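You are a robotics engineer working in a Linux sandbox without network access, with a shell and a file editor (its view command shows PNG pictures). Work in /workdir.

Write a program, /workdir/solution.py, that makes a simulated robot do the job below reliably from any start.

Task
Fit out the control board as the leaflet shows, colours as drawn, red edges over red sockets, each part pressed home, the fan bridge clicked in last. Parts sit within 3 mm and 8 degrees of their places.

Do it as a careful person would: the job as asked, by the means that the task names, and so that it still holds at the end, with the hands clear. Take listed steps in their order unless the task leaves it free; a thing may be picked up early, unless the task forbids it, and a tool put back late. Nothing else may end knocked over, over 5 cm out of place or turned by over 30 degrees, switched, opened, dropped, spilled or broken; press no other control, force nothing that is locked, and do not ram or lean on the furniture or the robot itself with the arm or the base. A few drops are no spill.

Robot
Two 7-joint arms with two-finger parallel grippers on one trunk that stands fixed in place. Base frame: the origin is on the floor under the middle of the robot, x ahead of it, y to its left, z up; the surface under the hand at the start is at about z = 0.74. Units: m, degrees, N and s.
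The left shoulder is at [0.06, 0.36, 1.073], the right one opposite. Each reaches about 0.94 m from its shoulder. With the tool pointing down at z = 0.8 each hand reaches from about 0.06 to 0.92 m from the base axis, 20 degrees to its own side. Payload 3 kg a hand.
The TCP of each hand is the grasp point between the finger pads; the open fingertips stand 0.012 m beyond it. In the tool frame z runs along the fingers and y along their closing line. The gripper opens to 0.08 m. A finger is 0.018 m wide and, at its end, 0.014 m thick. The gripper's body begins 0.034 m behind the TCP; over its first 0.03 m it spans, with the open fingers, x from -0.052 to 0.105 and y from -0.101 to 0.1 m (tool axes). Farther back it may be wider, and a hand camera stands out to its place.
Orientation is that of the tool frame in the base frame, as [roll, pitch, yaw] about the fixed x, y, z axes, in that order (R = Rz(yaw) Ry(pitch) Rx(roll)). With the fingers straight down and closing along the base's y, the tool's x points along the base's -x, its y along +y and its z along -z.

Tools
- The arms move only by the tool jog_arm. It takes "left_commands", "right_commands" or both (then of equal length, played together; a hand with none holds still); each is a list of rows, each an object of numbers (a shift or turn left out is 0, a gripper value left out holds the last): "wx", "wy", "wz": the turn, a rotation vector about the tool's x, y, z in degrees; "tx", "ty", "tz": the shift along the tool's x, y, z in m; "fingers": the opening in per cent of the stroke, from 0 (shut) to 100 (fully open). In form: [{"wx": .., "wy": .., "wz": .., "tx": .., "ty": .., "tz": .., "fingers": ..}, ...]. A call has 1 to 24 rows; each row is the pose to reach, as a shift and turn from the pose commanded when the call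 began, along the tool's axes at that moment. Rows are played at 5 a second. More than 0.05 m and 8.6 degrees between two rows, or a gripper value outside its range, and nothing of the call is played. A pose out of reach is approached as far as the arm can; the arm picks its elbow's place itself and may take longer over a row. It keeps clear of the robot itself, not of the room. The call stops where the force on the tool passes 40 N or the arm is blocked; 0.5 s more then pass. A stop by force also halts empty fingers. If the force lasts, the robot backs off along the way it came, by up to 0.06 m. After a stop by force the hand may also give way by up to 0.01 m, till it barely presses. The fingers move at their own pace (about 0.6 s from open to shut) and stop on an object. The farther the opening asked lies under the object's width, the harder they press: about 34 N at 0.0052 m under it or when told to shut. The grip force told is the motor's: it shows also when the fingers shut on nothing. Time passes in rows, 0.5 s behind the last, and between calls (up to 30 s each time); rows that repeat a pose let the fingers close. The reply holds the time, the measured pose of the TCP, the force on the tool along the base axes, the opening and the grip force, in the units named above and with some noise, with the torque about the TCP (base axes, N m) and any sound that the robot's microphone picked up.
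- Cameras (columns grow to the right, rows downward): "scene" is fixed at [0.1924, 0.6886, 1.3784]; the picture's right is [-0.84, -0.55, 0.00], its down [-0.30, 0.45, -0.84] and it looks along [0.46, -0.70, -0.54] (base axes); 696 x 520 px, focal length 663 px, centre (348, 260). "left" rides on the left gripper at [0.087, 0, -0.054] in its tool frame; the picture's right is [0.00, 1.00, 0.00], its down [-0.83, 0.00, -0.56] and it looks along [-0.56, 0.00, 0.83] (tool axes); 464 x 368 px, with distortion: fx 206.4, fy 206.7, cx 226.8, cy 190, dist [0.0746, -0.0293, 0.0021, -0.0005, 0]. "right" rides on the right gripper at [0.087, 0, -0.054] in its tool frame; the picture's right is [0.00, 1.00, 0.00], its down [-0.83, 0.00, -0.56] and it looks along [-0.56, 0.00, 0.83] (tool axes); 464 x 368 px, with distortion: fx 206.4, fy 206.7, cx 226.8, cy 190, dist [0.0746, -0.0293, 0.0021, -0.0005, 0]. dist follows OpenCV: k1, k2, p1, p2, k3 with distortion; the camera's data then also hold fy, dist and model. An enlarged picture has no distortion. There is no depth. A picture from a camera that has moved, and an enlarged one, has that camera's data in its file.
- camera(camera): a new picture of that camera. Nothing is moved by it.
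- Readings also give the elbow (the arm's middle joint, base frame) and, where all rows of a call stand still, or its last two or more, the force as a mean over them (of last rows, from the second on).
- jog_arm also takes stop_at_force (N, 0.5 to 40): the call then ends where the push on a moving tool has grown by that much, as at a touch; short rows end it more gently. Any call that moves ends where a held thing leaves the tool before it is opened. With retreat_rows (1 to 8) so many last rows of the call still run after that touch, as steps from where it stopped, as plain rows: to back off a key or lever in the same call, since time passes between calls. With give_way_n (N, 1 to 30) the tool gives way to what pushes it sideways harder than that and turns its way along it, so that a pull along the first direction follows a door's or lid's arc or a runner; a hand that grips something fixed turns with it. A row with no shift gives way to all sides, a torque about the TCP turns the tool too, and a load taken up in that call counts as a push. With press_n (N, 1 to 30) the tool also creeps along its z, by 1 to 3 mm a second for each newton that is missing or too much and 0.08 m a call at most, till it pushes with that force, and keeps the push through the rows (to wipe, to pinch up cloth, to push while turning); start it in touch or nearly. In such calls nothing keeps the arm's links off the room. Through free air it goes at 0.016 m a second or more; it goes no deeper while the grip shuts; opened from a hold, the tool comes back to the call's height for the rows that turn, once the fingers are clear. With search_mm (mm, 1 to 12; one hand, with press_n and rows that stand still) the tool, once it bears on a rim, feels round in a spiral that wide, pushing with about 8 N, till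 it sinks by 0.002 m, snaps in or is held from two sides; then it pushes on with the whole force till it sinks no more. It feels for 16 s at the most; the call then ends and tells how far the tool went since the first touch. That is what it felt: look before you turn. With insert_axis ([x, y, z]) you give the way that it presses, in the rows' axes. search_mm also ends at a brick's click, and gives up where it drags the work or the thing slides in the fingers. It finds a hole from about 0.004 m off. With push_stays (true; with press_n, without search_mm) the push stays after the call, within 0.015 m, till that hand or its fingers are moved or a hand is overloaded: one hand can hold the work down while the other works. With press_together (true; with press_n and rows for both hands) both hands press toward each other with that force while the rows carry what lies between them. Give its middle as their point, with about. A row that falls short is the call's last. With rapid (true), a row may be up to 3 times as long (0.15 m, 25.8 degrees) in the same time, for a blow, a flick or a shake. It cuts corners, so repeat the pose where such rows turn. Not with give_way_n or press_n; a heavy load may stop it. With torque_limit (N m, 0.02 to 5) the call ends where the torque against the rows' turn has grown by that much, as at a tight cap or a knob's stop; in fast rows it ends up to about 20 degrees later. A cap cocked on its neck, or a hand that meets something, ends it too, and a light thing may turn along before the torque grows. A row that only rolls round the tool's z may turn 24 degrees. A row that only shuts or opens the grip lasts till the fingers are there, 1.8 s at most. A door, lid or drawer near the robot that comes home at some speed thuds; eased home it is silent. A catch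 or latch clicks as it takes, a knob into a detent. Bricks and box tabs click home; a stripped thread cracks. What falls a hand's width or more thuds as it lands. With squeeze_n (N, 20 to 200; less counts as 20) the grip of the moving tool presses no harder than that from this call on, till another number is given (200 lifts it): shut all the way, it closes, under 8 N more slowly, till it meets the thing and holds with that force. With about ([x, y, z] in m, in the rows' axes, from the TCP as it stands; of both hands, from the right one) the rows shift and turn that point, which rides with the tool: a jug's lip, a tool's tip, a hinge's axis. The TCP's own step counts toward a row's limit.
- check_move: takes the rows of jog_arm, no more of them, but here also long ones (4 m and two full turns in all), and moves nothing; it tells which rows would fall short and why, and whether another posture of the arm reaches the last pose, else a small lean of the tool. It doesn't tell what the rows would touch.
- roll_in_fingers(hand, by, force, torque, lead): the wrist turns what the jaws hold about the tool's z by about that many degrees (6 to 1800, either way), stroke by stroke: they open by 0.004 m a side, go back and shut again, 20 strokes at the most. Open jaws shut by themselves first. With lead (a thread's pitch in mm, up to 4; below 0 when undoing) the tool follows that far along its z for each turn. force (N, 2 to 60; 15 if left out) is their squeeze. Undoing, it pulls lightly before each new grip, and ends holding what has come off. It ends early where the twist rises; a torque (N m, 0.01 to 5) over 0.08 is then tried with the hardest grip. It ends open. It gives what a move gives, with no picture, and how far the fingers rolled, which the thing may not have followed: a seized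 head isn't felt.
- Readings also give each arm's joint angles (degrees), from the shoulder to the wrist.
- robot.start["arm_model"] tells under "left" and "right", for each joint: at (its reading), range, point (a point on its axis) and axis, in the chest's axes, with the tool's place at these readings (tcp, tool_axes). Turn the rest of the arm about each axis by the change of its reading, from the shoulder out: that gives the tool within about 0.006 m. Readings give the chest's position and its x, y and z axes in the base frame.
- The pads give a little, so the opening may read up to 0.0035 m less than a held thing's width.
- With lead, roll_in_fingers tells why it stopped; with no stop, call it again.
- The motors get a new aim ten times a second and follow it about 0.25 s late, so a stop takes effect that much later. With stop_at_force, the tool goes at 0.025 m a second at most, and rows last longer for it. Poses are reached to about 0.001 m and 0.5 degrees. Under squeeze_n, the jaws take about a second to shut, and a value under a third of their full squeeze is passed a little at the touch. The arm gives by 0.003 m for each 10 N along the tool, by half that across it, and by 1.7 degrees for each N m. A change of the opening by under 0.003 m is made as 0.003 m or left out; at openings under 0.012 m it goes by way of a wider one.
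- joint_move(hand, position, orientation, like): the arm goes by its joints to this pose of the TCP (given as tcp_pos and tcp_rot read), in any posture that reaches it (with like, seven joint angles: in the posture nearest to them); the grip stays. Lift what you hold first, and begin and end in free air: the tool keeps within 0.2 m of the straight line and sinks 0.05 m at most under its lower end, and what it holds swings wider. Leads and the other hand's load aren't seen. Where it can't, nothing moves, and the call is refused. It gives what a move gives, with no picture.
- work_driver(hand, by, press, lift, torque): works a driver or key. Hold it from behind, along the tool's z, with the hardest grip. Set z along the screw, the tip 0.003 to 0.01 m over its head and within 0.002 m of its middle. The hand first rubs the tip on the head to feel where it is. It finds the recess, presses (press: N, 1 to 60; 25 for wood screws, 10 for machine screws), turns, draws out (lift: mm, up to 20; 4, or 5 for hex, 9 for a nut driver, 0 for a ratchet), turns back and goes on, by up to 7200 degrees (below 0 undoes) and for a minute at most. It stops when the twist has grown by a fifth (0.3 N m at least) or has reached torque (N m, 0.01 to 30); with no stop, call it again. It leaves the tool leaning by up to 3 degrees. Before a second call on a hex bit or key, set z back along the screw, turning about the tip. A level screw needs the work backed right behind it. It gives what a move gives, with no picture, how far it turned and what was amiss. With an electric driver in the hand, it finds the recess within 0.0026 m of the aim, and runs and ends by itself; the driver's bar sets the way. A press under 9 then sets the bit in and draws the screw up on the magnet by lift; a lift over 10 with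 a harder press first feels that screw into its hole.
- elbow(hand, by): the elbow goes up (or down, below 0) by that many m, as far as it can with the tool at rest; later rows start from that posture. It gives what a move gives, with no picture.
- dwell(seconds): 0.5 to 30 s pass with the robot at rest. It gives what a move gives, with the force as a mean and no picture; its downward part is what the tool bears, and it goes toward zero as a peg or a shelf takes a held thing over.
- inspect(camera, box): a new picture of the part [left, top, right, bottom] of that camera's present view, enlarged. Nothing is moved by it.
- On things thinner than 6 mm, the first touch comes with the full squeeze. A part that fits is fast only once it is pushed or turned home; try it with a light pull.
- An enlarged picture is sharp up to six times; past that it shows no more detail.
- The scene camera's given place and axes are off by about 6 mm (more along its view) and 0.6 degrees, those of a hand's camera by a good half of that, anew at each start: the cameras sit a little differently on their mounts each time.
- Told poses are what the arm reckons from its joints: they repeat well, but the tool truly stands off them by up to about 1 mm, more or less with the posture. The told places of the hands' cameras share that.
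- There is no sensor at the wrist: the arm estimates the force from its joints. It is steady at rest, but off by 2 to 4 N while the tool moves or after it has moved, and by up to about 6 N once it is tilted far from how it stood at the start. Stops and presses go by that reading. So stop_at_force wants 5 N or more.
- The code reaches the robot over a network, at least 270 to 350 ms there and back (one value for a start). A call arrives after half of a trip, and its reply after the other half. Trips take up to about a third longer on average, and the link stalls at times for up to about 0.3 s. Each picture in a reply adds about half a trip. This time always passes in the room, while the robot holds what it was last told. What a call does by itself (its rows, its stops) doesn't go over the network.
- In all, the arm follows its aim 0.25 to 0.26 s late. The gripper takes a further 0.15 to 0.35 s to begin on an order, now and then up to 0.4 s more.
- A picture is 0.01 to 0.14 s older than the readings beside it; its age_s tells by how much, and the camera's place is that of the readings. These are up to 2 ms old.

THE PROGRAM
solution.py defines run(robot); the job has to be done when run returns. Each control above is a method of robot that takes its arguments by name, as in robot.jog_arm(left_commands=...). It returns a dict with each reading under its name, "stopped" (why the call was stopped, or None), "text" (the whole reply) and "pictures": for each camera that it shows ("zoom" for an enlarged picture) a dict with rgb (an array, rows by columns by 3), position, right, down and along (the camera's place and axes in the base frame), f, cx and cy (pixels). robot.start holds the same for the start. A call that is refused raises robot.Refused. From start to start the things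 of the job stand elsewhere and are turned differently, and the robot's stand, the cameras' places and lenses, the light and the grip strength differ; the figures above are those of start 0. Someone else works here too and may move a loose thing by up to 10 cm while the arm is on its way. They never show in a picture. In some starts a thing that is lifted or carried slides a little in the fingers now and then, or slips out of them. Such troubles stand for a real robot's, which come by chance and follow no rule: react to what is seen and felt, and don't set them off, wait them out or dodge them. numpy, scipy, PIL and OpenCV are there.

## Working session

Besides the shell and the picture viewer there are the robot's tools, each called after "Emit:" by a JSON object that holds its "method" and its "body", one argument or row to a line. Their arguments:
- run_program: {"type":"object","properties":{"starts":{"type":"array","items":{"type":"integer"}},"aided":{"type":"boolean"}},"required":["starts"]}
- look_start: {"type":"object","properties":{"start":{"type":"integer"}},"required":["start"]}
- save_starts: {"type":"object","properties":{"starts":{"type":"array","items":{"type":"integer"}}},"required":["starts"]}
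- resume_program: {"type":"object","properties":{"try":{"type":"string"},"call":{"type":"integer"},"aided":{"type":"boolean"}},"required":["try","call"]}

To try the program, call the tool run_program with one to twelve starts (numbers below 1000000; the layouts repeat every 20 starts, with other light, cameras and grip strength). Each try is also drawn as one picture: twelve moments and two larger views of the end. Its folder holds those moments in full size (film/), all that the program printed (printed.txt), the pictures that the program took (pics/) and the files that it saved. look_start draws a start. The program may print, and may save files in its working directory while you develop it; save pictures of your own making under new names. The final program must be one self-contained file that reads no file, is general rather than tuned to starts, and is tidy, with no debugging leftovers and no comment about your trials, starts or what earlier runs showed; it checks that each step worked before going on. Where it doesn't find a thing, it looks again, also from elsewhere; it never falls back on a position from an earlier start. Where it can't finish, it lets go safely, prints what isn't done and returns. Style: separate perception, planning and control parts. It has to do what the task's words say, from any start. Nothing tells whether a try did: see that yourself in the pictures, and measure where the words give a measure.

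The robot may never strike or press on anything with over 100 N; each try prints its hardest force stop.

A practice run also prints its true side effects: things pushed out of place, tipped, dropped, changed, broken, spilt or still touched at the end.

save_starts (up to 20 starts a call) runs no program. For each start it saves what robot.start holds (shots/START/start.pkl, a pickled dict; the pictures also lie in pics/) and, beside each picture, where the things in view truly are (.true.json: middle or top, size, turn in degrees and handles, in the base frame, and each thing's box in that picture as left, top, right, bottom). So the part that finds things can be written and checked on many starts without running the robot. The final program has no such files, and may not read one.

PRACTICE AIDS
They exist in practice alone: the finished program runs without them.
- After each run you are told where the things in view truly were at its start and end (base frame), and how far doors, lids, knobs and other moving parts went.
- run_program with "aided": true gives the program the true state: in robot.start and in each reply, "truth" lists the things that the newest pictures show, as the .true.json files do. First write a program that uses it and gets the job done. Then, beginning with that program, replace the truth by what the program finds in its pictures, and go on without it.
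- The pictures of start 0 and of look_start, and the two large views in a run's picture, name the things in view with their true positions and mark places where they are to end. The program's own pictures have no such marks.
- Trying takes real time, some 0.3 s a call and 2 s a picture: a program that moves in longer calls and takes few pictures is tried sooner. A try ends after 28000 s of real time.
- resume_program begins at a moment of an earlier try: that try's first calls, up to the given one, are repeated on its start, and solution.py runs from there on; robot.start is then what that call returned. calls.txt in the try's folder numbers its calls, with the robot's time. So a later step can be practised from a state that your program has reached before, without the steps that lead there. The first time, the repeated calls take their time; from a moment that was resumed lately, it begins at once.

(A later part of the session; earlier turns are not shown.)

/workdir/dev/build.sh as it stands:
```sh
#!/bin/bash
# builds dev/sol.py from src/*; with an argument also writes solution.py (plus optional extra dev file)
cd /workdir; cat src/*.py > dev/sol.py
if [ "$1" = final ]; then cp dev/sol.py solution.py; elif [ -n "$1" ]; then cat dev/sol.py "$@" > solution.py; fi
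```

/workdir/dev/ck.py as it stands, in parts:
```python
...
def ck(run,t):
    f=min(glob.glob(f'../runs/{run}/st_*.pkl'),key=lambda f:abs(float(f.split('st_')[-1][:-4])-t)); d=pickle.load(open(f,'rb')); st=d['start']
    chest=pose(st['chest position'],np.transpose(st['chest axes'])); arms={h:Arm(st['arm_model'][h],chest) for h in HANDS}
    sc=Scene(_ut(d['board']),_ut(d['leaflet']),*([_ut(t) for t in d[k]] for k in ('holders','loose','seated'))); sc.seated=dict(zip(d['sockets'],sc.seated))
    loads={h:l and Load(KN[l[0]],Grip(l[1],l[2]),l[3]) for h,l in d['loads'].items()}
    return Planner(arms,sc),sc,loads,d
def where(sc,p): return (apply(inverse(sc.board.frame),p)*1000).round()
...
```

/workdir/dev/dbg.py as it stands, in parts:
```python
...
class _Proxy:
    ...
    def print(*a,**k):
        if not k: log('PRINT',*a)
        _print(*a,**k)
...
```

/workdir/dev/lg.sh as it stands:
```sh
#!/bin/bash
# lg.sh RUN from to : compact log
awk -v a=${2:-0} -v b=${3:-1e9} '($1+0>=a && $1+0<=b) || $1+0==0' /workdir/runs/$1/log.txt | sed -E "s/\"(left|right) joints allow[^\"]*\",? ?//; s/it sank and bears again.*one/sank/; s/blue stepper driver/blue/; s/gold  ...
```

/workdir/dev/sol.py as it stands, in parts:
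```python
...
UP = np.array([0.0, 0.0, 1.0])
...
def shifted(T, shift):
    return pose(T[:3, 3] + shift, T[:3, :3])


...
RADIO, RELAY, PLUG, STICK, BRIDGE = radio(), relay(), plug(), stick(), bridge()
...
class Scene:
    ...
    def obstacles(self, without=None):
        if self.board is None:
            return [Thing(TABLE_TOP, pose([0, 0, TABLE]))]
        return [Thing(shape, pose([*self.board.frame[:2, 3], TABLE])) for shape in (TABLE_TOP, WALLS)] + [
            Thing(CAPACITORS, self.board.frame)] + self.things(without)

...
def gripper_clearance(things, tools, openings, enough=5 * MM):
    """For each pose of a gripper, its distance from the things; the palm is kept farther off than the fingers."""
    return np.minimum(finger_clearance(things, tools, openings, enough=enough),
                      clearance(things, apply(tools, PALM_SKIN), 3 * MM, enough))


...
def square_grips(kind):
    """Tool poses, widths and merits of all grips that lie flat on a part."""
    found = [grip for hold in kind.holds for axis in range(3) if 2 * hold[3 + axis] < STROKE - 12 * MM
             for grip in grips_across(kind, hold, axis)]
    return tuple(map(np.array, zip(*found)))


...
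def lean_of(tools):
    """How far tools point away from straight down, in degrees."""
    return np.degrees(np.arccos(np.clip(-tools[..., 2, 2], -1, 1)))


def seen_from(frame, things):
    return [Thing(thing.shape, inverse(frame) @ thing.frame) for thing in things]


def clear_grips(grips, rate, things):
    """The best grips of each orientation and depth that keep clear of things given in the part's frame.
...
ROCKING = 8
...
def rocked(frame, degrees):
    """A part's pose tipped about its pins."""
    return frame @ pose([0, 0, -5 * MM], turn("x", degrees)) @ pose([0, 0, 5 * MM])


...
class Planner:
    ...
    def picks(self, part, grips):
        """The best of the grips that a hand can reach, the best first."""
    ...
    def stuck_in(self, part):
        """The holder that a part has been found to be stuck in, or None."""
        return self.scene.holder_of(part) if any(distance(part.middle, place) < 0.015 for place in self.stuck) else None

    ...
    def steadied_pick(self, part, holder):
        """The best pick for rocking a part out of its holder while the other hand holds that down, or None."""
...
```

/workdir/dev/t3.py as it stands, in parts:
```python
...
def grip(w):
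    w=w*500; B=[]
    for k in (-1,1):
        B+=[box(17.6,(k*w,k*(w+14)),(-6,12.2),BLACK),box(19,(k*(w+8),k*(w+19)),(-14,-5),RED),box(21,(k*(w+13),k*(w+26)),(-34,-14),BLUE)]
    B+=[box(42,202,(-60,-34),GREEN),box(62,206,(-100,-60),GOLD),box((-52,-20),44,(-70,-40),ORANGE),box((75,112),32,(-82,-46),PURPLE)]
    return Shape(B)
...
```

```bash
cd /workdir; cat dev/ck.py dev/t53.py dev/dbg.py; ls runs/037_start136 | head -30; cat runs/037_start136/printed.txt
```

```text
from dv import *
KN={k.name:k for k in STEPS}
def _ut(d): return None if d is None else (Thing(Shape(d[0]),d[1]) if d[2] is None else part_at(KN[d[2]],d[1]))
def ck(run,t):
    f=min(glob.glob(f'../runs/{run}/st_*.pkl'),key=lambda f:abs(float(f.split('st_')[-1][:-4])-t)); d=pickle.load(open(f,'rb')); st=d['start']
    chest=pose(st['chest position'],np.transpose(st['chest axes'])); arms={h:Arm(st['arm_model'][h],chest) for h in HANDS}
    sc=Scene(_ut(d['board']),_ut(d['leaflet']),*([_ut(t) for t in d[k]] for k in ('holders','loose','seated'))); sc.seated=dict(zip(d['sockets'],sc.seated))
    loads={h:l and Load(KN[l[0]],Grip(l[1],l[2]),l[3]) for h,l in d['loads'].items()}
    return Planner(arms,sc),sc,loads,d
def where(sc,p): return (apply(inverse(sc.board.frame),p)*1000).round()
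def unview(d):
    v=View.__new__(View); v.rgb=d['rgb'].astype(np.float32)/200; v.f,v.centre,v.told,v.camera=d['f'],d['centre'],d['told'],d['camera']
    v.open=d['open'].astype(np.float32); v.size=np.array(v.rgb.shape[1::-1]); v.colours=colour_maps(cv2.GaussianBlur(v.rgb,(0,0),0.8))
    v.expected=np.unpackbits(d['expected'])[:v.colours.size].reshape(v.colours.shape).astype(np.float32); v.hidden_by=[(Shape(b),T) for b,T in d['hidden']]; v._blurred={}
    return v
def dd(A,B):
    s=step_of(inverse(A)@B); return '%s %s'%((s[:3]*1000).round(1),np.degrees(s[3:]).round(1))
def ov(v,items,s=1.5):
    im=cv2.resize(img(v),None,fx=s,fy=s,interpolation=cv2.INTER_CUBIC)
    for sh,T,col in items:
        for p in outline(v,sh.fine,T,3/s,0,True)[1]:
            q=(p+0.5)*s-0.5; cv2.circle(im,(int(round(q[0])),int(round(q[1]))),1,col,-1)
    return cv2.resize(im[::-1,::-1],(696,552),interpolation=cv2.INTER_AREA)
from ck import *
import sys
base=box(19.2, 5.25, (1, 12.55))
for name,holds in (('now',[base]),('0',[box(19.2, 5.25, (0, 12.55))]),('two',[base,box(17.9,5.25,(-1,4))])):
  print('==',name)
  for k in (RED_FUSE,YELLOW_FUSE): k.holds=holds
  square_grips.cache_clear()
  for run,t in (('035_start112',3138.5),('035_start112',3506.6),('035_start108',2227.1),('035_start108',2296.3),('035_start114',2666.2),('035_start114',2767.8),('035_start101',2687.9),('035_start112',2996.6),('035_start112',2692.8)):
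    pl,sc,loads,d=ck(run,t); pl.put_downs=2
    n=len(sc.seated); kind=STEPS[n]; socket=d['sockets'][n]
    for part in [p for p in sc.loose if p.kind is kind]:
        t0=time.time(); p=pl.pick(part,socket)
        print(run,t,kind.name,where(sc,part.middle),part.frame[2,:3].round(3),p and (round(float(p.merit),2),(p.grip.tool[:3,3]*1000).round(1),p.grip.tool[:3,2].round(2),round(float(p.grip.width),4)))


# ---- dev instrumentation ----
import pickle,time,os,traceback
np.set_printoptions(precision=2,suppress=True,linewidth=220)
_LOG=open('log.txt','w'); _N=[0]; _T0=time.time(); _B=[None]
def log(*a):
    print('%6.1f'%(_B[0].reading['time'] if _B[0] else 0),*a,file=_LOG); _LOG.flush()
def _ov(views,items,name):
    ims=[]
    for k,v in enumerate(views):
        s=1.5; im=cv2.resize(np.clip(v.rgb[:,:,::-1]*255,0,255).astype(np.uint8),None,fx=s,fy=s,interpolation=cv2.INTER_CUBIC)
        for sh,T,col in items:
            T=T[k] if isinstance(T,list) else T
            for p in outline(v,sh.fine,T,3/s,0,True)[1]:
                q=(p+0.5)*s-0.5; im[int(round(q[1])),int(round(q[0]))]=col
        ims.append(cv2.resize(im[::-1,::-1],(696,552)))
    _N[0]+=1; f='o%03d_%s'%(_N[0],name); cv2.imwrite(f+'.jpg',np.hstack(ims),[1,92]); return f
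def _pv(views): return [dict(rgb=(v.rgb*200).astype(np.uint8),f=v.f,centre=v.centre,told=v.told,camera=v.camera,open=v.open.astype(np.uint8),expected=np.packbits(v.expected>0),hidden=[(s.boxes,T) for s,T in v.hidden_by]) for v in views]
def _d(A,B):
    s=step_of(inverse(A)@B); return '%s %s'%((s[:3]*1000).round(1),np.degrees(s[3:]).round(1))
def _wrap(cls,name,after=None,before=None):
    f=getattr(cls,name)
    def g(self,*a,**k):
        if before: before(self,*a,**k)
        r=f(self,*a,**k)
        if after: after(self,r,*a,**k)
        return r
    setattr(cls,name,g)
def _init(self,r,*a): _B[0]=self
_wrap(Body,'__init__',_init)
def _play(self,r,hand,rows,**o):
    t=self.reading['text']; extra=t[:t.find('time:')].strip()
    L=[l.replace('it sank and bears again, or is held from two sides','sank').replace('; the commanded pose is now the measured one','').replace('tool went since the first touch','went')[:150] for l in t.split('\n') if l and not l.startswith(('left_','right_','chest','time')) and 'joints allow' not in l and 'head pan' not in l and 'stops so far' not in l and not l.startswith('truth')]
    if L and 'press_n' not in o: log('   play',hand,{k:v for k,v in o.items() if k!='insert_axis'},L,self.reading[hand+'_contact_force'])
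_wrap(Body,'play',_play)
def _jog(self,r,hand,target,*a,**k):
    if not r: log('   jog short',hand,_d(target,self.tool(hand)))
_wrap(Body,'jog',_jog)
_wrap(Body,'set_fingers',lambda self,r,hand,o: o==0 and log('   shut',hand,self.width(hand)))
def _swing(self,r,hand,p):
    e=np.degrees(np.abs(self.posture(hand)-p).max())
    if not r or e>12: log('   swing',hand,r,'%.0f'%e,np.degrees(p).round(),self.reading['stopped'])
_wrap(Body,'swing',_swing)
_TN={'blue':'stepper driver','gold':'stepper driver','radi':'radio module','rela':'relay','term':'terminal plug','red ':'blade fuse','yell':'blade fuse','firm':'firmware stick','fan ':'fan bridge'}
_TR=[None]
def _truth(kind,frame):
    if not _TR[0]: return ''
    c=apply(frame,kind.shape.centre); L=[t for t in _TR[0] if t['name']==_TN[kind.name[:4]] and 'centre' in t]
    if not L: return 'T none'
    t=min(L,key=lambda t:distance(t['centre'],c)); return 'T err %s tilt %s/%.0f'%(((c-t['centre'])*1000).round(1),t.get('tilt',0),angle_between(frame[:3,2],UP))
def _report(what,self,r,kind,view,frame,a):
    m=r or self.finders[kind].rate([view],frame,[frame])
    f=_ov([view],[(kind.shape,frame,(255,0,255))]+([(kind.shape,m.seen,(255,255,0))] if r else []),what)
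    pickle.dump((_pv([view]),kind.name,frame,a,{}),open(f+'.pkl','wb'))
    log('  '+what,'OK' if r else 'FAIL',f[:4],'s%.2f c%.2f'%(m.support,m.colour),_d(frame,m.frame),_truth(kind,m.frame))
_wrap(Eyes,'confirm',lambda self,r,kind,view,frame,*a: _report('conf',self,r,kind,view,frame,a))
_wrap(Eyes,'in_hand',lambda self,r,kind,view,tool,frame,own=True: _report('hand' if own else 'conf',self,r,kind,view,frame,(tool,)))
def _ident(self,r,views,near,kinds):
    f=_ov(views,[(r.shape,r.frame,(255,255,0))] if r else [],'id')
    pickle.dump((_pv(views),near,[k.name for k in kinds]),open(f+'.pkl','wb'))
    log('  identify',f,r and r.kind.name,r and (apply(inverse(self.scene.board.frame),r.middle)*1000).round(),r and (_truth(r.kind,r.frame) or 'tilt %.0f'%angle_between(r.frame[:3,2],UP)))
_wrap(Eyes,'identify',_ident)
def _fb(self,r,view):
    views=[view]
    T=self.scene.board.frame if r is None else r
    log('  board',_ov(views,[(self.scene.board.shape,T,(255,255,0))],'board'),r is not None and _d(self.scene.board.frame,r),'s%.2f'%edge_support(views,self.scene.board.shape,[T]*len(views))[0])
_wrap(Eyes,'fit_board',_fb)
_wrap(Scout,'calibrate',lambda self,r,hand: log('calib',hand,_d(np.eye(4),self.eyes.corrections[hand])))
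_wrap(Scout,'read_board',lambda self,r: log('sockets',r,self.scene.board.frame[:3,3]*1000))
_wrap(Scout,'survey',lambda self,r: log('surveyed; missing',[k.name for k in self.missing()],'holders',len(self.scene.holders),'leaflet',(apply(inverse(self.scene.board.frame),self.scene.leaflet.frame[:3,3])*1000).round()),lambda self: log('SURVEY',self.surveys))
_wrap(Fitter,'pick_up',None,lambda self,part,p: log('PICK',part.kind.name,p.stance.hand,'w%.1f lean%.0f own%.0f m%.2f'%(p.grip.width*1000,lean_of(p.stance.tool),lean_of(p.grip.tool),p.merit),'at',(p.grip.tool[:3,3]*1000).round(1),'close',p.grip.tool[:3,1]))
_wrap(Fitter,'slide',None,lambda self,part,p: log('PUSH',part.kind.name,p.stance.hand,(p.shift@self.scene.board.frame[:3,:3]*1000).round(),'lean%.0f m%.2f'%(lean_of(p.stance.tool),p.merit)))
_ca=came_along
def came_along(h,b,a):
    r=_ca(h,b,a); f=_ov([b,a],[],'lift'); pickle.dump((_pv([b,a]),h.shape.boxes,h.frame),open(f+'.pkl','wb')); log('  along',f[:4],r); return r
_wrap(Body,'rock',lambda self,r,h,l: log('  rock',r,'%.1f'%(l*1000),self.reading[h+'_contact_force'],self.reading[OTHER[h]+'_contact_force'],(self.held(h)[:3,3]*1000).round(1)))
_wrap(Fitter,'work_loose',None,lambda self,hand,r: log('STEADY',r.hand,'%.0f mm lean %.0f st %.1f'%(distance(r.tool[:2,3],self.body.held(hand)[:2,3])*1000,lean_of(r.tool),r.strain)))
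_wrap(Fitter,'pass_over',None,lambda self,m: log('PASS',m.giver.hand,'top w%.1f tip%.1f close%s m%.2f z%.2f'%(m.top.width*1000,(m.top.tool[2,3]-FINGERTIP)*1000,m.top.tool[:3,1],m.top.merit,m.giver.tool[2,3])))
_wrap(Fitter,'put_down',None,lambda self,h,s: log('PUT',h,s and (apply(inverse(self.scene.board.frame),s.tool[:3,3])*1000).round()))
_wrap(Body,'release',lambda self,r,h,o: self.width(h)>o+0.002 and log('  WIDER',o,self.width(h)))
_wrap(Fitter,'seat',None,lambda self,s,n,*a: log('SEAT',s.hand,n))
_wrap(Fitter,'close_on',lambda self,r,h,*a: log('  closed',h,self.body.width(h),self.body.reading[h+'_grip_force'],self.body.reading[h+'_contact_force']))
_F=[None]; _SEAT=[None]
_wrap(Scout,'__init__',lambda self,r,*a: _F.__setitem__(0,self))
_wrap(Fitter,'seat',None,lambda self,s,n,*a: _SEAT.__setitem__(0,n))
def _press(self,r,hand,force,**o):
    if not self.loads[hand]: log('  press',hand,self.reading[hand+'_contact_force'],self.reading[hand+'_ft_torque'],(self.tool(hand)[:3,3]*1000).round(1),self.reading[hand+'_tcp_rot'],self.reading['stopped'],self.reading['text'][:self.reading['text'].find('time:')])
    else:
        seat=min(_F[0].planner.seats(self.loads[hand].kind,_SEAT[0]),key=lambda T:angle_of(inverse(T)@self.held(hand)))
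        log('  press','CLICK' if r else 'NOCLICK',force,list(o),_d(seat,self.held(hand)),self.width(hand))
_wrap(Body,'press',_press)
def _where(hand): return (apply(inverse(_F[0].scene.board.frame),_B[0].tool(hand)[:3,3])*1000).round()
_cl=Scout.check_load
def _check(self,hand):
    try: _cl(self,hand)
    except Trouble: log('  SLIP at',_where(hand)); raise
Scout.check_load=_check
_sw=Body.swing
def _swing2(self,hand,p):
    a,t=self.tool(hand),self.reading['time']; r=_sw(self,hand,p)
    if self.loads[hand]: print('%6.1f'%self.reading['time'],hand,_where(hand),'%.0f mm %.0f deg %.1f s'%(distance(a[:3,3],self.tool(hand)[:3,3])*1000,angle_of(inverse(a)@self.tool(hand)),self.reading['time']-t),file=_CL,flush=True)
    return r
_CL=open('carry.txt','w'); Body.swing=_swing2
_K={k.name:k for k in STEPS}
def _st(t): return None if t is None else (t.shape.boxes if t.kind is None else None,t.frame,t.kind and t.kind.name)
def _ut(d): return None if d is None else (Thing(Shape(d[0]),d[1]) if d[2] is None else part_at(_K[d[2]],d[1]))
def _save(self,*a,**k):
    b,sc=self.body,self.scene
    d=dict(start=dict(b.robot.start),corr=self.eyes.corrections,bal=self.eyes.balances,off=b.offsets,
      loads={h:l and (l.kind.name,l.grip.tool,l.grip.width,l.reading) for h,l in b.loads.items()},
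      board=_st(sc.board),leaflet=_st(sc.leaflet),holders=[_st(t) for t in sc.holders],loose=[_st(t) for t in sc.loose],seated=[_st(t) for t in sc.seated.values()],sockets=_SOCK[0],stuck=self.planner.stuck,unsure=self.unsure,surveys=self.surveys)
    f='st_%06.1f.pkl'%b.reading['time']; pickle.dump(d,open(f,'wb'))
_SOCK=[None]
_wrap(Scout,'read_board',lambda self,r: _SOCK.__setitem__(0,r))
_wrap(Fitter,'advance',None,_save)
class _Proxy:
    def __init__(self,robot,start): self._r=robot; self.start=start
    def __getattr__(self,n):
        f=getattr(self._r,n)
        if n=='Refused': return f
        def g(**k):
            try:
                r=f(**k)
                if r.get('truth') and r.get('pictures'): _TR[0]=r['truth']['things'] if isinstance(r['truth'],dict) else r['truth']
                if n=='joint_move' and 'heard' in r['text']: log('   swing',[l for l in r['text'].split('\n') if 'heard' in l])
                return r
            except self._r.Refused as e: log('   REFUSED',str(e)[:300]); raise
        return g
def restore(robot,f):
    d=pickle.load(open('/workdir/runs/'+f,'rb')); self=Fitter(_Proxy(robot,d['start'])); b,sc=self.body,self.scene
    b.reading=robot.dwell(seconds=0.5); self.eyes.corrections,self.eyes.balances,b.offsets=d['corr'],d['bal'],d['off']
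    b.loads={h:l and Load(_K[l[0]],Grip(l[1],l[2]),l[3]) for h,l in d['loads'].items()}
    sc.board,sc.leaflet=_ut(d['board']),_ut(d['leaflet']); sc.holders,sc.loose,sc.seated=([_ut(t) for t in d[k]] for k in ('holders','loose','seated')); sc.seated=dict(zip(d['sockets'],sc.seated))
    self.planner.stuck=d.get('stuck',[p.middle for p in sc.loose if p.kind is RELAY])
    self.unsure,self.surveys=d.get('unsure',False),d.get('surveys',1)
    _SOCK[0]=d['sockets']; return self,d['sockets']
_print=print
_run=run
def run(robot):
    global print
    def print(*a,**k):
        if not k: log('PRINT',*a)
        _print(*a,**k)
    try: _run(_Proxy(robot,robot.start))
    except Exception: log(traceback.format_exc()); raise
    log('END real %.0f'%(time.time()-_T0))
calls.txt
carry.txt
film
film.png
log.txt
o001_board.jpg
o002_id.jpg
o002_id.pkl
o003_id.jpg
o003_id.pkl
o004_id.jpg
o004_id.pkl
o005_id.jpg
o005_id.pkl
o006_id.jpg
o006_id.pkl
o007_id.jpg
o007_id.pkl
o008_id.jpg
o008_id.pkl
o009_id.jpg
o009_id.pkl
o010_id.jpg
o010_id.pkl
o011_id.jpg
o011_id.pkl
o012_id.jpg
o012_id.pkl
o013_id.jpg
o013_id.pkl
Trouble: the blue stepper driver has shifted in the fingers.
Trouble: the blue stepper driver slipped out of the fingers.
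Trouble: no blue stepper driver is within reach.
Trouble: no blue stepper driver is within reach.
Trouble: no blue stepper driver is within reach.
Trouble: no blue stepper driver is within reach.
Trouble: the terminal plug has shifted in the fingers.
Trouble: the red fuse slipped out of the fingers.
Trouble: the red fuse slipped out of the fingers.
All parts are fitted.
```

```bash
cd /workdir; cat runs/037_start120/printed.txt; grep -n -i "stuck\|force\|Trouble" runs/037_start120/log.txt | cut -c1-220 | head -40
```

```text
Trouble: the relay is stuck in its holder.
Trouble: the relay is stuck in its holder.
Trouble: the relay is stuck in its holder.
Trouble: the relay is stuck in its holder.
Trouble: the red fuse slipped out of the fingers.
All parts are fitted.
64: 466.1    play right {'stop_at_force': 9} ["stopped in row 3 (right hand): the force on the tool changed by as much as was asked; the commanded pose now lies on the row's line, as far along as t"] [0.8, 0.4, -1.3]
69: 508.8    play right {} ['stopped in row 1 (right hand): the force on the tool passed its limit at 40 N (the readings are from after the stop)'] [-2.6, 1.6, 2.1]
130: 793.7 PRINT Trouble: the relay is stuck in its holder.
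137: 831.9 PRINT Trouble: the relay is stuck in its holder.
144: 869.4    play left {'stop_at_force': 9} ["stopped in row 4 (left hand): the force on the tool changed by as much as was asked; the commanded pose now lies on the row's line, as far along as th"] [-0.5, 0.3, 2.7]
152: 903.3    play right {} ['stopped in row 17 (left hand): the force on the tool passed its limit at 40 N (the readings are from after the stop)'] [-0.8, 1.6, -2.7]
156: 933.1 PRINT Trouble: the relay is stuck in its holder.
163: 972.4 PRINT Trouble: the relay is stuck in its holder.
170:1009.2    play left {'stop_at_force': 9} ["stopped in row 4 (left hand): the force on the tool changed by as much as was asked; the commanded pose now lies on the row's line, as far along as th"] [-1.7, 1.2, 3.2]
253:1349.3 PRINT Trouble: the red fuse slipped out of the fingers.
270:1471.7    play right {'stop_at_force': 6} ["stopped in row 7 (right hand): the force on the tool changed by as much as was asked; the commanded pose now lies on the row's line, as far along as t"] [-0.9, 1.0, 0.0]
```

```bash
cd /workdir; dev/lg.sh 037_start120 450 520 260; echo ...; dev/lg.sh 037_start120 760 1060 220; cat src/50_body.py
```

```text
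 460.3   conf OK o033 s0.87 c0.95 [-0.3  0.1  0.1] [ 0.6 -0.8  0. ] T err [ 0.4  1.5 -0.3] tilt 59/59
 466.1    play right {'stop_at_force': 9} ["stopped in row 3 (right hand): the force on the tool changed by as much as was asked; the commanded pose now lies on the row's line, as far along as t"] [0.8, 0.4, -1.3]
 466.1    jog short right [-54.7  -0.3  19.7] [-0.  0.  0.]
 477.2   identify o034_id blue [120.  54.  12.] T err [-0.1  1.3 -0.2] tilt 59/59
 477.2 PICK blue right w22.9 lean22 own50 m-2.56 at [11.7 -4.3 12.5] close [-0.12 -0.93 -0.34]
 504.2   conf OK o035 s0.95 c0.94 [-0.3 -0.2  0.5] [ 0.  -0.4 -0.1] T err [-0.3  1.9 -0.2] tilt 59/59
 508.8    play right {} ['stopped in row 1 (right hand): the force on the tool passed its limit at 40 N (the readings are from after the stop)'] [-2.6, 1.6, 2.1]
 508.8   closed right 0.0122 28.2 [-2.6, 1.6, 2.1]
 511.8   hand OK o036 s0.84 c0.91 [ 4.8  3.9 -3.7] [ 18.7   8.  -14.2] T err [0.3 1.5 1.1] tilt 54/56
 511.8 PUT right [282.  46.  28.]
...
 762.9   conf OK o058 s0.93 c0.89 [-0.1  0.2 -0.2] [-0.1 -0.6 -0.1] T err [-0.1  1.5  0.1] tilt 0/1
 762.9 PICK relay left w21.9 lean0 own0 m1.24 at [ 0.   0.  22.9] close [1. 0. 0.]
 772.9   conf OK o059 s0.94 c0.99 [-0.1  0.  -0.1] [ 0.  -0.1 -0. ] T err [-1.3  0.4  0. ] tilt 0/0
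 777.9   closed left 0.0214 28.4 [0.3, -0.4, 1.0]
 780.1   along o060 True
 793.7   identify o061_id relay [-174.   24.   22.] T err [-1.1  0.1  0. ] tilt 0/1
 793.7 PRINT Trouble: the relay is stuck in its holder.
 793.7 PICK relay left w15.9 lean1 own0 m1.23 at [-0.   0.  25.9] close [ 0. -1.  0.]
 808.1   conf OK o062 s0.95 c0.99 [ 0.3  0.1 -0. ] [-0.1 -0.1 -0. ] T err [-1.   0.4 -0. ] tilt 0/0
 813.1   closed left 0.0151 28.2 [0.6, -1.4, 1.3]
 815.4   along o063 True
 831.9   identify o064_id relay [-174.   24.   22.] T err [-1.1  0.6  0.2] tilt 0/1
 831.9 PRINT Trouble: the relay is stuck in its holder.
 831.9 PICK relay right w15.9 lean45 own45 m2.06 at [ 8.1  0.  17.3] close [0. 1. 0.]
 853.4   conf OK o065 s0.93 c0.97 [-0.2  0.2  0.2] [-0.2 -0.5 -0.2] T err [-0.8  0.6  0.4] tilt 0/1
 858.5   closed right 0.0156 28.1 [-0.6, 0.1, 0.4]
 858.5 STEADY left 68 mm lean 20 st 0.8
 869.4    play left {'stop_at_force': 9} ["stopped in row 4 (left hand): the force on the tool changed by as much as was asked; the commanded pose now lies on the row's line, as far along as th"] [-0.5, 0.3, 2.7]
 869.4    jog short left [-1.5 -0.1 -4.1] [ 0.1  0.  -0. ]
 871.0    jog short left [-2.5  0.  -6.4] [-0.   0.  -0.1]
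 876.6   rock True 4.0 [0.7, -2.6, -7.2] [-4.0, 0.6, 15.6] [709.6 124.9 756.4]
 882.2   rock True 1.5 [0.8, -0.8, -7.0] [-4.4, 0.0, 16.4] [709.4 125.3 758.6]
 887.9   rock True 1.6 [1.0, -1.7, -8.2] [-4.5, 0.2, 15.8] [709.5 125.2 760.2]
 893.5   rock True 1.1 [-2.0, -1.9, -5.8] [-0.4, -1.6, 14.6] [709.4 125.5 761. ]
 899.1   rock True 2.1 [1.6, 0.5, -7.9] [-1.7, -0.5, 16.2] [709.7 125.4 763.5]
 903.3    play right {} ['stopped in row 17 (left hand): the force on the tool passed its limit at 40 N (the readings are from after the stop)'] [-0.8, 1.6, -2.7]
 903.3   rock False 1.2 [-0.8, 1.6, -2.7] [-0.3, -1.0, 1.5] [709.7 124.8 761. ]
 913.3   along o066 True
 933.1   identify o067_id relay [-175.   22.   25.] T err [-1.7  0.5 -0.2] tilt 5/5
 933.1 PRINT Trouble: the relay is stuck in its holder.
 933.1 PICK relay left w15.9 lean5 own0 m1.23 at [-0.   0.  24.4] close [ 0. -1.  0.]
 952.0   conf OK o068 s0.89 c0.95 [-0.   0.  -0.3] [0.1 0.1 0. ] T err [-1.7  0.5 -0.5] tilt 5/5
 957.0   closed left 0.0151 28.0 [-1.1, -0.7, 1.5]
 959.3   along o069 True
 972.4   identify o070_id relay [-175.   22.   25.] T err [-1.3  0.8  0. ] tilt 5/5
 972.4 PRINT Trouble: the relay is stuck in its holder.
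 972.4 PICK relay right w15.9 lean42 own45 m1.40 at [ 9.2  0.  18.3] close [0. 1. 0.]
 993.6   conf OK o071 s0.94 c0.96 [-0.2  0.   0.4] [-0.1 -0.1 -0.2] T err [-1.1  0.9  0.4] tilt 5/5
 998.5   closed right 0.0154 28.1 [-0.7, -0.9, -0.8]
 998.5 STEADY left 68 mm lean 20 st 1.5
1009.2    play left {'stop_at_force': 9} ["stopped in row 4 (left hand): the force on the tool changed by as much as was asked; the commanded pose now lies on the row's line, as far along as th"] [-1.7, 1.2, 3.2]
1009.2    jog short left [-2.2  0.1 -4.9] [-0.   0.1  0. ]
1010.8    jog short left [-2.3  0.  -6.4] [-0. -0.  0.]
1016.5   rock True 4.0 [0.8, -1.3, -8.8] [-8.2, 0.9, 16.8] [707.4 125.7 759.7]
1022.0   rock True 0.9 [1.1, -0.7, -6.3] [-4.1, 0.0, 14.6] [707.5 126.3 761. ]
1027.7   rock True 1.9 [-0.6, 0.4, 0.1] [2.0, -0.6, 13.0] [707.6 126.3 764.1]
1033.3   rock True 4.0 [-0.9, -0.8, -0.1] [-0.6, 0.6, 13.8] [706.8 126.  767.9]
1035.5    jog short left [ 2.  -1.3  6.8] [ 0.2 -0.2 -0.1]
1042.5   along o072 False
1044.3   hand OK o073 s0.75 c0.71 [-0.5 -0.  -3.4] [-0.2  1.4 -0.5] T err [-0.4  1.1  0.2] tilt 4/4
1044.3 PUT right [351.  -6.  29.]


# ======================================================================================
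# Control: readings and plain moves
# ======================================================================================

@dataclass
class Load:
    """What a hand holds, and the opening that it read when it took hold."""
    kind: Kind
    grip: Grip
    reading: float
    tries: int = 0


def row_of(step):
    return dict(zip(("tx", "ty", "tz", "wx", "wy", "wz"), np.r_[step[:3], np.degrees(step[3:])].tolist()))


class Body:
    def __init__(self, robot):
        self.robot, self.reading = robot, robot.start
        chest = pose(robot.start["chest position"], np.transpose(robot.start["chest axes"]))
        self.arms = {hand: Arm(robot.start["arm_model"][hand], chest) for hand in HANDS}
        self.offsets = dict.fromkeys(HANDS, np.eye(4))
        self.loads = dict.fromkeys(HANDS)
        self.popped = False

    def heard(self, *sounds):
        lines = self.reading["text"].splitlines()
        return any(line.startswith("heard") and sound in line for line in lines for sound in sounds)

    def told(self, hand):
        return pose(self.reading[f"{hand}_tcp_pos"], turn("xyz", self.reading[f"{hand}_tcp_rot"]))

    def tool(self, hand):
        """The tool's pose in the frame of its camera's pictures."""
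        return self.told(hand) @ self.offsets[hand]

    def posture(self, hand):
        return np.radians(self.reading[f"{hand}_joint angles"])

    def width(self, hand):
        return self.reading[f"{hand}_width"]

    def pull(self, hand):
        """The force that draws the tool down."""
        return -self.reading[f"{hand}_contact_force"][2]

    def held(self, hand):
        """The pose of the part in a hand."""
        return self.tool(hand) @ inverse(self.loads[hand].grip.tool)

    def picture(self, hand, point, size, correction):
        if point is None:
            picture = self.robot.camera(camera=hand)["pictures"][hand]
        else:
            lens = self.robot.start["pictures"][hand]
            x, y, depth = apply(inverse(self.tool(hand) @ MOUNT @ correction), point)
            whole = np.array(np.shape(lens["rgb"])[1::-1])
            half = whole / 2 * np.clip(lens["f"] * size / depth / whole[1], 0.17, 1)
            middle = np.array([x, y]) / depth * lens["f"] * (1 + lens["dist"][0] * (x * x + y * y) / depth ** 2)
            middle = np.clip(middle + [lens["cx"], lens["cy"]], half, whole - half)
            corners = np.rint(np.r_[middle - half, middle + half]).astype(int).tolist()
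            picture = self.robot.inspect(camera=hand, box=corners)["pictures"]["zoom"]
        camera = pose(picture["position"], axes(picture["down"], picture["along"]))
        self.offsets[hand] = inverse(self.told(hand)) @ camera @ inverse(MOUNT)
        return picture

    def play(self, hand, rows, **options):
        """Plays rows; tells whether they ran to their end."""
        try:
            self.reading = self.robot.jog_arm(**{f"{hand}_commands": rows}, **options)
        except self.robot.Refused as refusal:
            raise Trouble(f"a move of the {hand} hand was refused: {refusal}") from None
        self.popped |= self.heard("pop")
        return not self.reading["stopped"]

    def jog(self, hand, target, opening=None, pace=0.04, **options):
        """Moves the tool straight to a pose, at most pace metres a row; tells whether it got there."""
        step = step_of(inverse(self.tool(hand)) @ target)
        count = min(24, int(max(np.linalg.norm(step[:3]) / pace, np.degrees(np.linalg.norm(step[3:])) / 7)) + 1)
        rows = [row_of(step * (n + 1) / count) for n in range(count)]
        if opening is not None:
            rows = [dict(row, fingers=min(100.0, 100 * opening / STROKE)) for row in rows]
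        return self.play(hand, rows, **options) and distance(self.tool(hand)[:3, 3], target[:3, 3]) < 4 * MM

    def rock(self, hand, lift):
        """Rocks the held part from side to side while it is raised by this much; tells whether nothing stopped it."""
        swings = ROCKING * np.array([0.5, 1] + [1, 0, -1, -1, 0, 1] * 3 + [1, 0.5, 0, 0])
        poses = [shifted(rocked(self.held(hand), degrees) @ self.loads[hand].grip.tool, lift * min(n / 6, 1) * UP)
                 for n, degrees in enumerate(swings)]
        return self.play(hand, [row_of(step_of(inverse(self.tool(hand)) @ target)) for target in poses])

    def set_fingers(self, hand, opening):
        self.play(hand, [{"fingers": min(100.0, 100 * opening / STROKE)}] * 2)

    def release(self, hand, opening):
        """Opens the fingers to this width, or wider where they still bear on something."""
        self.loads[hand] = None
        for wider in (0, 4, 8, 14):
            self.set_fingers(hand, opening + wider * MM)
            if self.reading[f"{hand}_grip_force"] < 5:
                return

    def press(self, hand, force, **options):
        """Brings the push straight down to this force; tells whether something clicked home."""
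        down = (-UP @ self.tool(hand)[:3, :3]).tolist()
        self.play(hand, [{"tz": 0.0}] * 8, press_n=force, insert_axis=down, **options)
        return self.heard("snap", "click")

    def swing(self, hand, posture):
        """Goes to a posture by the joints; tells whether it got there."""
        target = self.arms[hand].forward(posture)[0][0]
        orientation = Rotation.from_matrix(target[:3, :3]).as_euler("xyz", degrees=True)
        try:
            self.reading = self.robot.joint_move(hand=hand, position=target[:3, 3].tolist(),
                                                 orientation=orientation.tolist(), like=np.degrees(posture).tolist())
        except self.robot.Refused:
            return False
        return not self.reading["stopped"]
```

```bash
cd /workdir; dev/build.sh; cd dev; cat > t54.py <<'EOF'
from ck import *
for t in (793.7,831.9,933.1,972.4):
    pl,sc,loads,d=ck('037_start120',t); pl.stuck=d['stuck']
    part=[p for p in sc.loose if p.kind is RELAY][0]
    h=pl.stuck_in(part)
    print(t,where(sc,part.middle),len(pl.stuck),h is not None, [ (p.kind.name,where(sc,p.middle)) for p in sc.loose])
    if h:
        def rate(poses):
            return np.where(lean_of(part.frame @ poses) < 50, -np.abs(poses[:, 0, 1]), -np.inf)
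        frames = [rocked(part.frame, degrees) for degrees in (0, -ROCKING, ROCKING)] + [shifted(part.frame, 0.012 * UP)]
        grips = clear_grips(square_grips(part.kind), rate, seen_from(part.frame, sc.obstacles(part)))
        print(' grips',len(grips),[round(g.merit,2) for g in grips[:5]])
        grips = [grip for grip in grips if grip.merit > grips[0].merit - 0.3
                 and gripper_clearance(sc.obstacles(part), frames @ grip.tool, grip.width).min() > 0]
        print(' kept',len(grips), sorted({int(round(lean_of(g.tool))) for g in grips}))
        print(' picks',[(p.stance.hand,int(round(lean_of(p.grip.tool))),round(p.merit,2)) for p in pl.picks(part,grips)])
        p=pl.steadied_pick(part,h); print(' ->',p and (p.stance.hand,p.merit))
EOF
OMP_NUM_THREADS=1 python3 t54.py
```

```text
793.7 [-174.   24.   22.] 1 True [('fan bridge', array([325., 124.,  23.])), ('firmware stick', array([ 270., -106.,   27.])), ('red fuse', array([214., -54.,  16.])), ('yellow fuse', array([ 166., -114.,   16.])), ('terminal plug', array([  -7., -148.,    7.])), ('terminal plug', array([-293.,   25.,   11.])), ('relay', array([-174.,   24.,   22.]))]
 grips 279 [np.float64(1.0), np.float64(1.0), np.float64(1.0), np.float64(1.0), np.float64(1.0)]
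 kept 66 [0, 15, 30]
 picks [('left', 0, np.float64(0.97)), ('left', 0, np.float64(0.97)), ('left', 15, np.float64(0.96)), ('left', 15, np.float64(0.95)), ('left', 15, np.float64(0.95)), ('left', 30, np.float64(0.95)), ('left', 15, np.float64(0.95)), ('right', 15, np.float64(0.93)), ('right', 30, np.float64(0.91)), ('right', 15, np.float64(0.89))]
 -> None
831.9 [-174.   24.   22.] 2 True [('fan bridge', array([325., 124.,  23.])), ('firmware stick', array([ 270., -106.,   27.])), ('red fuse', array([214., -54.,  16.])), ('yellow fuse', array([ 166., -114.,   16.])), ('terminal plug', array([  -7., -148.,    7.])), ('terminal plug', array([-293.,   25.,   11.])), ('relay', array([-174.,   24.,   22.]))]
 grips 276 [np.float64(1.0), np.float64(1.0), np.float64(1.0), np.float64(1.0), np.float64(1.0)]
 kept 68 [0, 15, 30, 45]
 picks [('left', 0, np.float64(0.97)), ('left', 0, np.float64(0.97)), ('left', 15, np.float64(0.96)), ('left', 15, np.float64(0.95)), ('left', 15, np.float64(0.95)), ('left', 30, np.float64(0.95)), ('left', 15, np.float64(0.95)), ('right', 15, np.float64(0.93)), ('left', 45, np.float64(0.92)), ('right', 30, np.float64(0.91)), ('right', 15, np.float64(0.89)), ('right', 45, np.float64(0.89))]
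 -> ('right', np.float64(2.0550677326692655))
933.1 [-175.   22.   25.] 3 True [('fan bridge', array([325., 124.,  23.])), ('firmware stick', array([ 270., -106.,   27.])), ('red fuse', array([214., -54.,  16.])), ('yellow fuse', array([ 166., -114.,   16.])), ('terminal plug', array([  -7., -148.,    7.])), ('terminal plug', array([-293.,   25.,   11.])), ('relay', array([-175.,   22.,   25.]))]
 grips 312 [np.float64(1.0), np.float64(1.0), np.float64(1.0), np.float64(1.0), np.float64(1.0)]
 kept 112 [0, 15, 30, 45]
 picks [('left', 0, np.float64(0.97)), ('left', 0, np.float64(0.97)), ('left', 30, np.float64(0.96)), ('left', 15, np.float64(0.96)), ('left', 30, np.float64(0.95)), ('left', 15, np.float64(0.95)), ('left', 15, np.float64(0.95)), ('left', 15, np.float64(0.95)), ('left', 30, np.float64(0.95)), ('right', 15, np.float64(0.92)), ('right', 30, np.float64(0.92)), ('right', 30, np.float64(0.92)), ('left', 45, np.float64(0.91)), ('right', 15, np.float64(0.9)), ('right', 45, np.float64(0.9)), ('left', 30, np.float64(0.85))]
 -> None
972.4 [-175.   22.   25.] 4 True [('fan bridge', array([325., 124.,  23.])), ('firmware stick', array([ 270., -106.,   27.])), ('red fuse', array([214., -54.,  16.])), ('yellow fuse', array([ 166., -114.,   16.])), ('terminal plug', array([  -7., -148.,    7.])), ('terminal plug', array([-293.,   25.,   11.])), ('relay', array([-175.,   22.,   25.]))]
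 grips 319 [np.float64(1.0), np.float64(1.0), np.float64(1.0), np.float64(1.0), np.float64(1.0)]
 kept 112 [0, 15, 30, 45]
 picks [('left', 0, np.float64(0.97)), ('left', 0, np.float64(0.97)), ('left', 30, np.float64(0.96)), ('left', 15, np.float64(0.96)), ('left', 30, np.float64(0.95)), ('left', 15, np.float64(0.95)), ('left', 15, np.float64(0.95)), ('left', 15, np.float64(0.95)), ('left', 30, np.float64(0.95)), ('right', 30, np.float64(0.94)), ('right', 15, np.float64(0.92)), ('right', 30, np.float64(0.92)), ('left', 45, np.float64(0.92)), ('right', 45, np.float64(0.9)), ('right', 15, np.float64(0.9)), ('left', 30, np.float64(0.87))]
 -> ('right', np.float64(1.997002418682304))
```

```bash
cd /workdir; cat src/42_room.py; grep -l stuck runs/03[0-7]*/printed.txt | while read f; do echo $f $(grep -c stuck $f) $(tail -1 $f); done
```

```text
# ======================================================================================
# Planning: room to move
# ======================================================================================

def clearance(things, points, radii=0.0, enough=0.03):
    """For each row of spheres, the least distance to any of the things, up to enough."""
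    radii = np.broadcast_to(radii, points.shape[1])
    least = np.full(len(points), enough)
    if len(points) == 0:
        return least
    low, high = points.min(0) - radii[:, None] - enough, points.max(0) + radii[:, None] + enough
    for thing in things:
        corners = apply(thing.frame, thing.shape.corners)
        some = np.flatnonzero(((high > corners.min(0)) & (low < corners.max(0))).all(1))
        if len(some):
            local = apply(inverse(thing.frame), points[:, some])
            outside = np.maximum(np.abs(local - thing.shape.centre) - (thing.shape.high - thing.shape.centre), 0)
            rows, columns = np.nonzero(np.linalg.norm(outside, axis=2) - radii[some] < least[:, None])
            np.minimum.at(least, rows, thing.shape.gap(local[rows, columns]) - radii[some][columns])
    return least


def finger_skin(boxes, spacing):
    """Points on the shut fingers, and the way that each moves as they open."""
    points = [Shape([piece]).skin(spacing) for piece in boxes]
    sides = np.repeat(np.sign(boxes[:, 1]), [len(some) for some in points])
    return np.concatenate(points), np.outer(sides, [0, 0.5, 0])


PALM_SKIN = PALM.skin(13 * MM)
FINGER_SKIN, TIP_SKIN = finger_skin(fingers(0).boxes, 4.5 * MM), finger_skin(fingers(0).boxes[::3], 6.2 * MM)


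def finger_clearance(things, tools, openings, skin=FINGER_SKIN, enough=5 * MM):
    return clearance(things, apply(tools, skin[0] + skin[1] * np.reshape(openings, (-1, 1, 1))), 0, enough)


def gripper_clearance(things, tools, openings, enough=5 * MM):
    """For each pose of a gripper, its distance from the things; the palm is kept farther off than the fingers."""
    return np.minimum(finger_clearance(things, tools, openings, enough=enough),
                      clearance(things, apply(tools, PALM_SKIN), 3 * MM, enough))


def comfort(gap):
    """The worth of a gap: nothing is lost where it is wide, and all where it is too tight."""
    return np.where(gap < 1.2 * MM, -np.inf, -0.8 * ramp(gap, 4.5 * MM, 1.2 * MM) ** 2)


# ======================================================================================
# Planning: grips
# ======================================================================================

@dataclass(eq=False)
class Grip:
    """The tool's pose in the frame of a part, the width between the pads there, and how good the hold is."""
    tool: np.ndarray
    width: float
    merit: float = 0.0

    @property
    def opening(self):
        return float(opening_for(self.width))


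def opening_for(width):
    return np.maximum(width + 7 * MM, 14 * MM)


def on_pad(x, z):
    return (np.abs(x) < 7.6 * MM) & (z > -4 * MM) & (z < 11 * MM)


def grips_across(kind, hold, axis):
    """All ways to close the fingers square on two faces of one box of a part."""
    middle, half = hold[:3], hold[3:6]
    ticks = [[0] if k == axis else np.arange(-h + 0.4 * MM, h, 0.8 * MM) for k, h in enumerate(half)]
    face = np.stack(np.meshgrid(*ticks), -1).reshape(-1, 3)
    skin = kind.shape.skin(1.5 * MM) - middle
    wider = skin[np.abs(skin[:, axis]) > half[axis] + 0.7 * MM]
    places = np.stack(np.meshgrid(np.arange(-12, 13, 2), [0], np.arange(-26, 11, 1.5)), -1).reshape(-1, 3) * MM
    closing = np.eye(3)[axis]
    for degrees in range(0, 360, 15):
        rotation = axes(closing, np.roll(closing, 1)) @ turn("y", degrees)
        area = 0.64 * on_pad(*((face @ rotation)[:, k] - places[:, k, None] for k in (0, 2))).sum(1)
        x, z = ((wider @ rotation)[:, k] - places[:, k, None] for k in (0, 2))
        in_the_way = ((np.abs(x) < 10.8 * MM) & (z < FINGERTIP + 2 * MM)).any(1)
        too_deep = (skin @ rotation)[:, 2].min() - places[:, 2] < -28 * MM
        for n in np.flatnonzero((area > 8) & ~in_the_way & ~too_deep):
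            tool = pose(middle + rotation @ places[n], rotation)
            off_centre = abs((tool[:3, 3] - kind.shape.centre) @ rotation[:, 0])
            yield tool, 2 * half[axis], np.sqrt(min(area[n], 120) / 120) - 12 * off_centre


@functools.cache
def square_grips(kind):
    """Tool poses, widths and merits of all grips that lie flat on a part."""
    found = [grip for hold in kind.holds for axis in range(3) if 2 * hold[3 + axis] < STROKE - 12 * MM
             for grip in grips_across(kind, hold, axis)]
    return tuple(map(np.array, zip(*found)))


def rough_grips(part):
    """The same for grips from about above that need not lie flat; none bears on a pin or a blade."""
    solid = Shape(part.shape.boxes[part.shape.half.min(1) > 0.5 * MM])
    skin, found = part.shape.skin(part.shape.radius / 12), []
    firm, skin = solid.gap(skin) < 0.1 * MM, skin - part.shape.centre
    for yaw, tilt, lean in itertools.product(range(0, 180, 10), (0, -15, 15, -30, 30), (0, -8, 8, -16, 16, -24, 24)):
        rotation = part.frame[:3, :3].T @ turn("z", yaw) @ DOWN @ turn("yx", (tilt, lean))
        askew = np.degrees(np.arccos(min(np.abs(rotation[:, 1]).max(), 1)))
        x, y, z = (skin @ rotation).T
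        for aside, back in itertools.product(np.array([0, -3, 3]) * MM, np.arange(2, 16, 3) * MM) if askew < 36 else ():
            between = (np.abs(x - aside) < 9.5 * MM) & (z + back < FINGERTIP + MM)
            touched = on_pad(x - aside, z + back) & firm
            if touched.sum() < 20:
                continue
            low, high = y[between].min(), y[between].max()
            missed = max(y[touched].min() - low, high - y[touched].max())
            if missed < 2 * MM and high - low < STROKE - 12 * MM:
                tool = pose(part.shape.centre + rotation @ [aside, (low + high) / 2, -back], rotation)
                flaws = (askew / 30) ** 2 + 40 * (back + abs(aside)) + 200 * missed
                found.append((tool, high - low, 0.6 - flaws))
    return tuple(map(np.array, zip(*found)))


def best_of_each(keys, scores):
    """The numbers of the best among those with like keys, the best first."""
    order = np.argsort(-scores)[:np.isfinite(scores).sum()]
    if len(order) == 0:
        return order
    return order[np.sort(np.unique(np.rint(keys[order]).astype(int), axis=0, return_index=True)[1])]


def turn_keys(tools):
    return 20 * np.reshape(tools[:, :3, :3], (len(tools), 9))


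def lean_of(tools):
    """How far tools point away from straight down, in degrees."""
    return np.degrees(np.arccos(np.clip(-tools[..., 2, 2], -1, 1)))


def seen_from(frame, things):
    return [Thing(thing.shape, inverse(frame) @ thing.frame) for thing in things]


def clear_grips(grips, rate, things):
    """The best grips of each orientation and depth that keep clear of things given in the part's frame.

    rate(tools) gives what each pose is worth besides its hold and its room.
    """
    tools, widths, merits = grips
    merits = merits + rate(tools)
    tools, widths, merits = (values[np.isfinite(merits)] for values in (tools, widths, merits))
    depths = (tools[:, :3, 3] * tools[:, :3, 2]).sum(1)
    chosen = best_of_each(np.column_stack([turn_keys(tools), depths / (2.2 * MM), widths / (4 * MM)]),
                          merits + comfort(finger_clearance(things, tools, opening_for(widths), TIP_SKIN)))
    tools = np.concatenate([tools[chosen], tools[chosen] @ HALF_TURN])
    widths, merits = np.tile(widths[chosen], 2), np.tile(merits[chosen], 2)
    merits = merits + comfort(np.minimum(finger_clearance(things, tools, widths),
                                         gripper_clearance(things, tools, opening_for(widths))))
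    return [Grip(tools[n], widths[n], merits[n]) for n in np.argsort(-merits) if np.isfinite(merits[n])]


def unlike(grips, scores=None):
    """The best grip of each orientation, the best first."""
    scores = np.array([grip.merit for grip in grips] if scores is None else scores)
    return best_of_each(turn_keys(np.reshape([grip.tool for grip in grips], (-1, 4, 4))), scores)
runs/033_start80/printed.txt 3 All parts are fitted.
runs/036_start200/printed.txt 1 All parts are fitted.
runs/037_start120/printed.txt 4 All parts are fitted.
```

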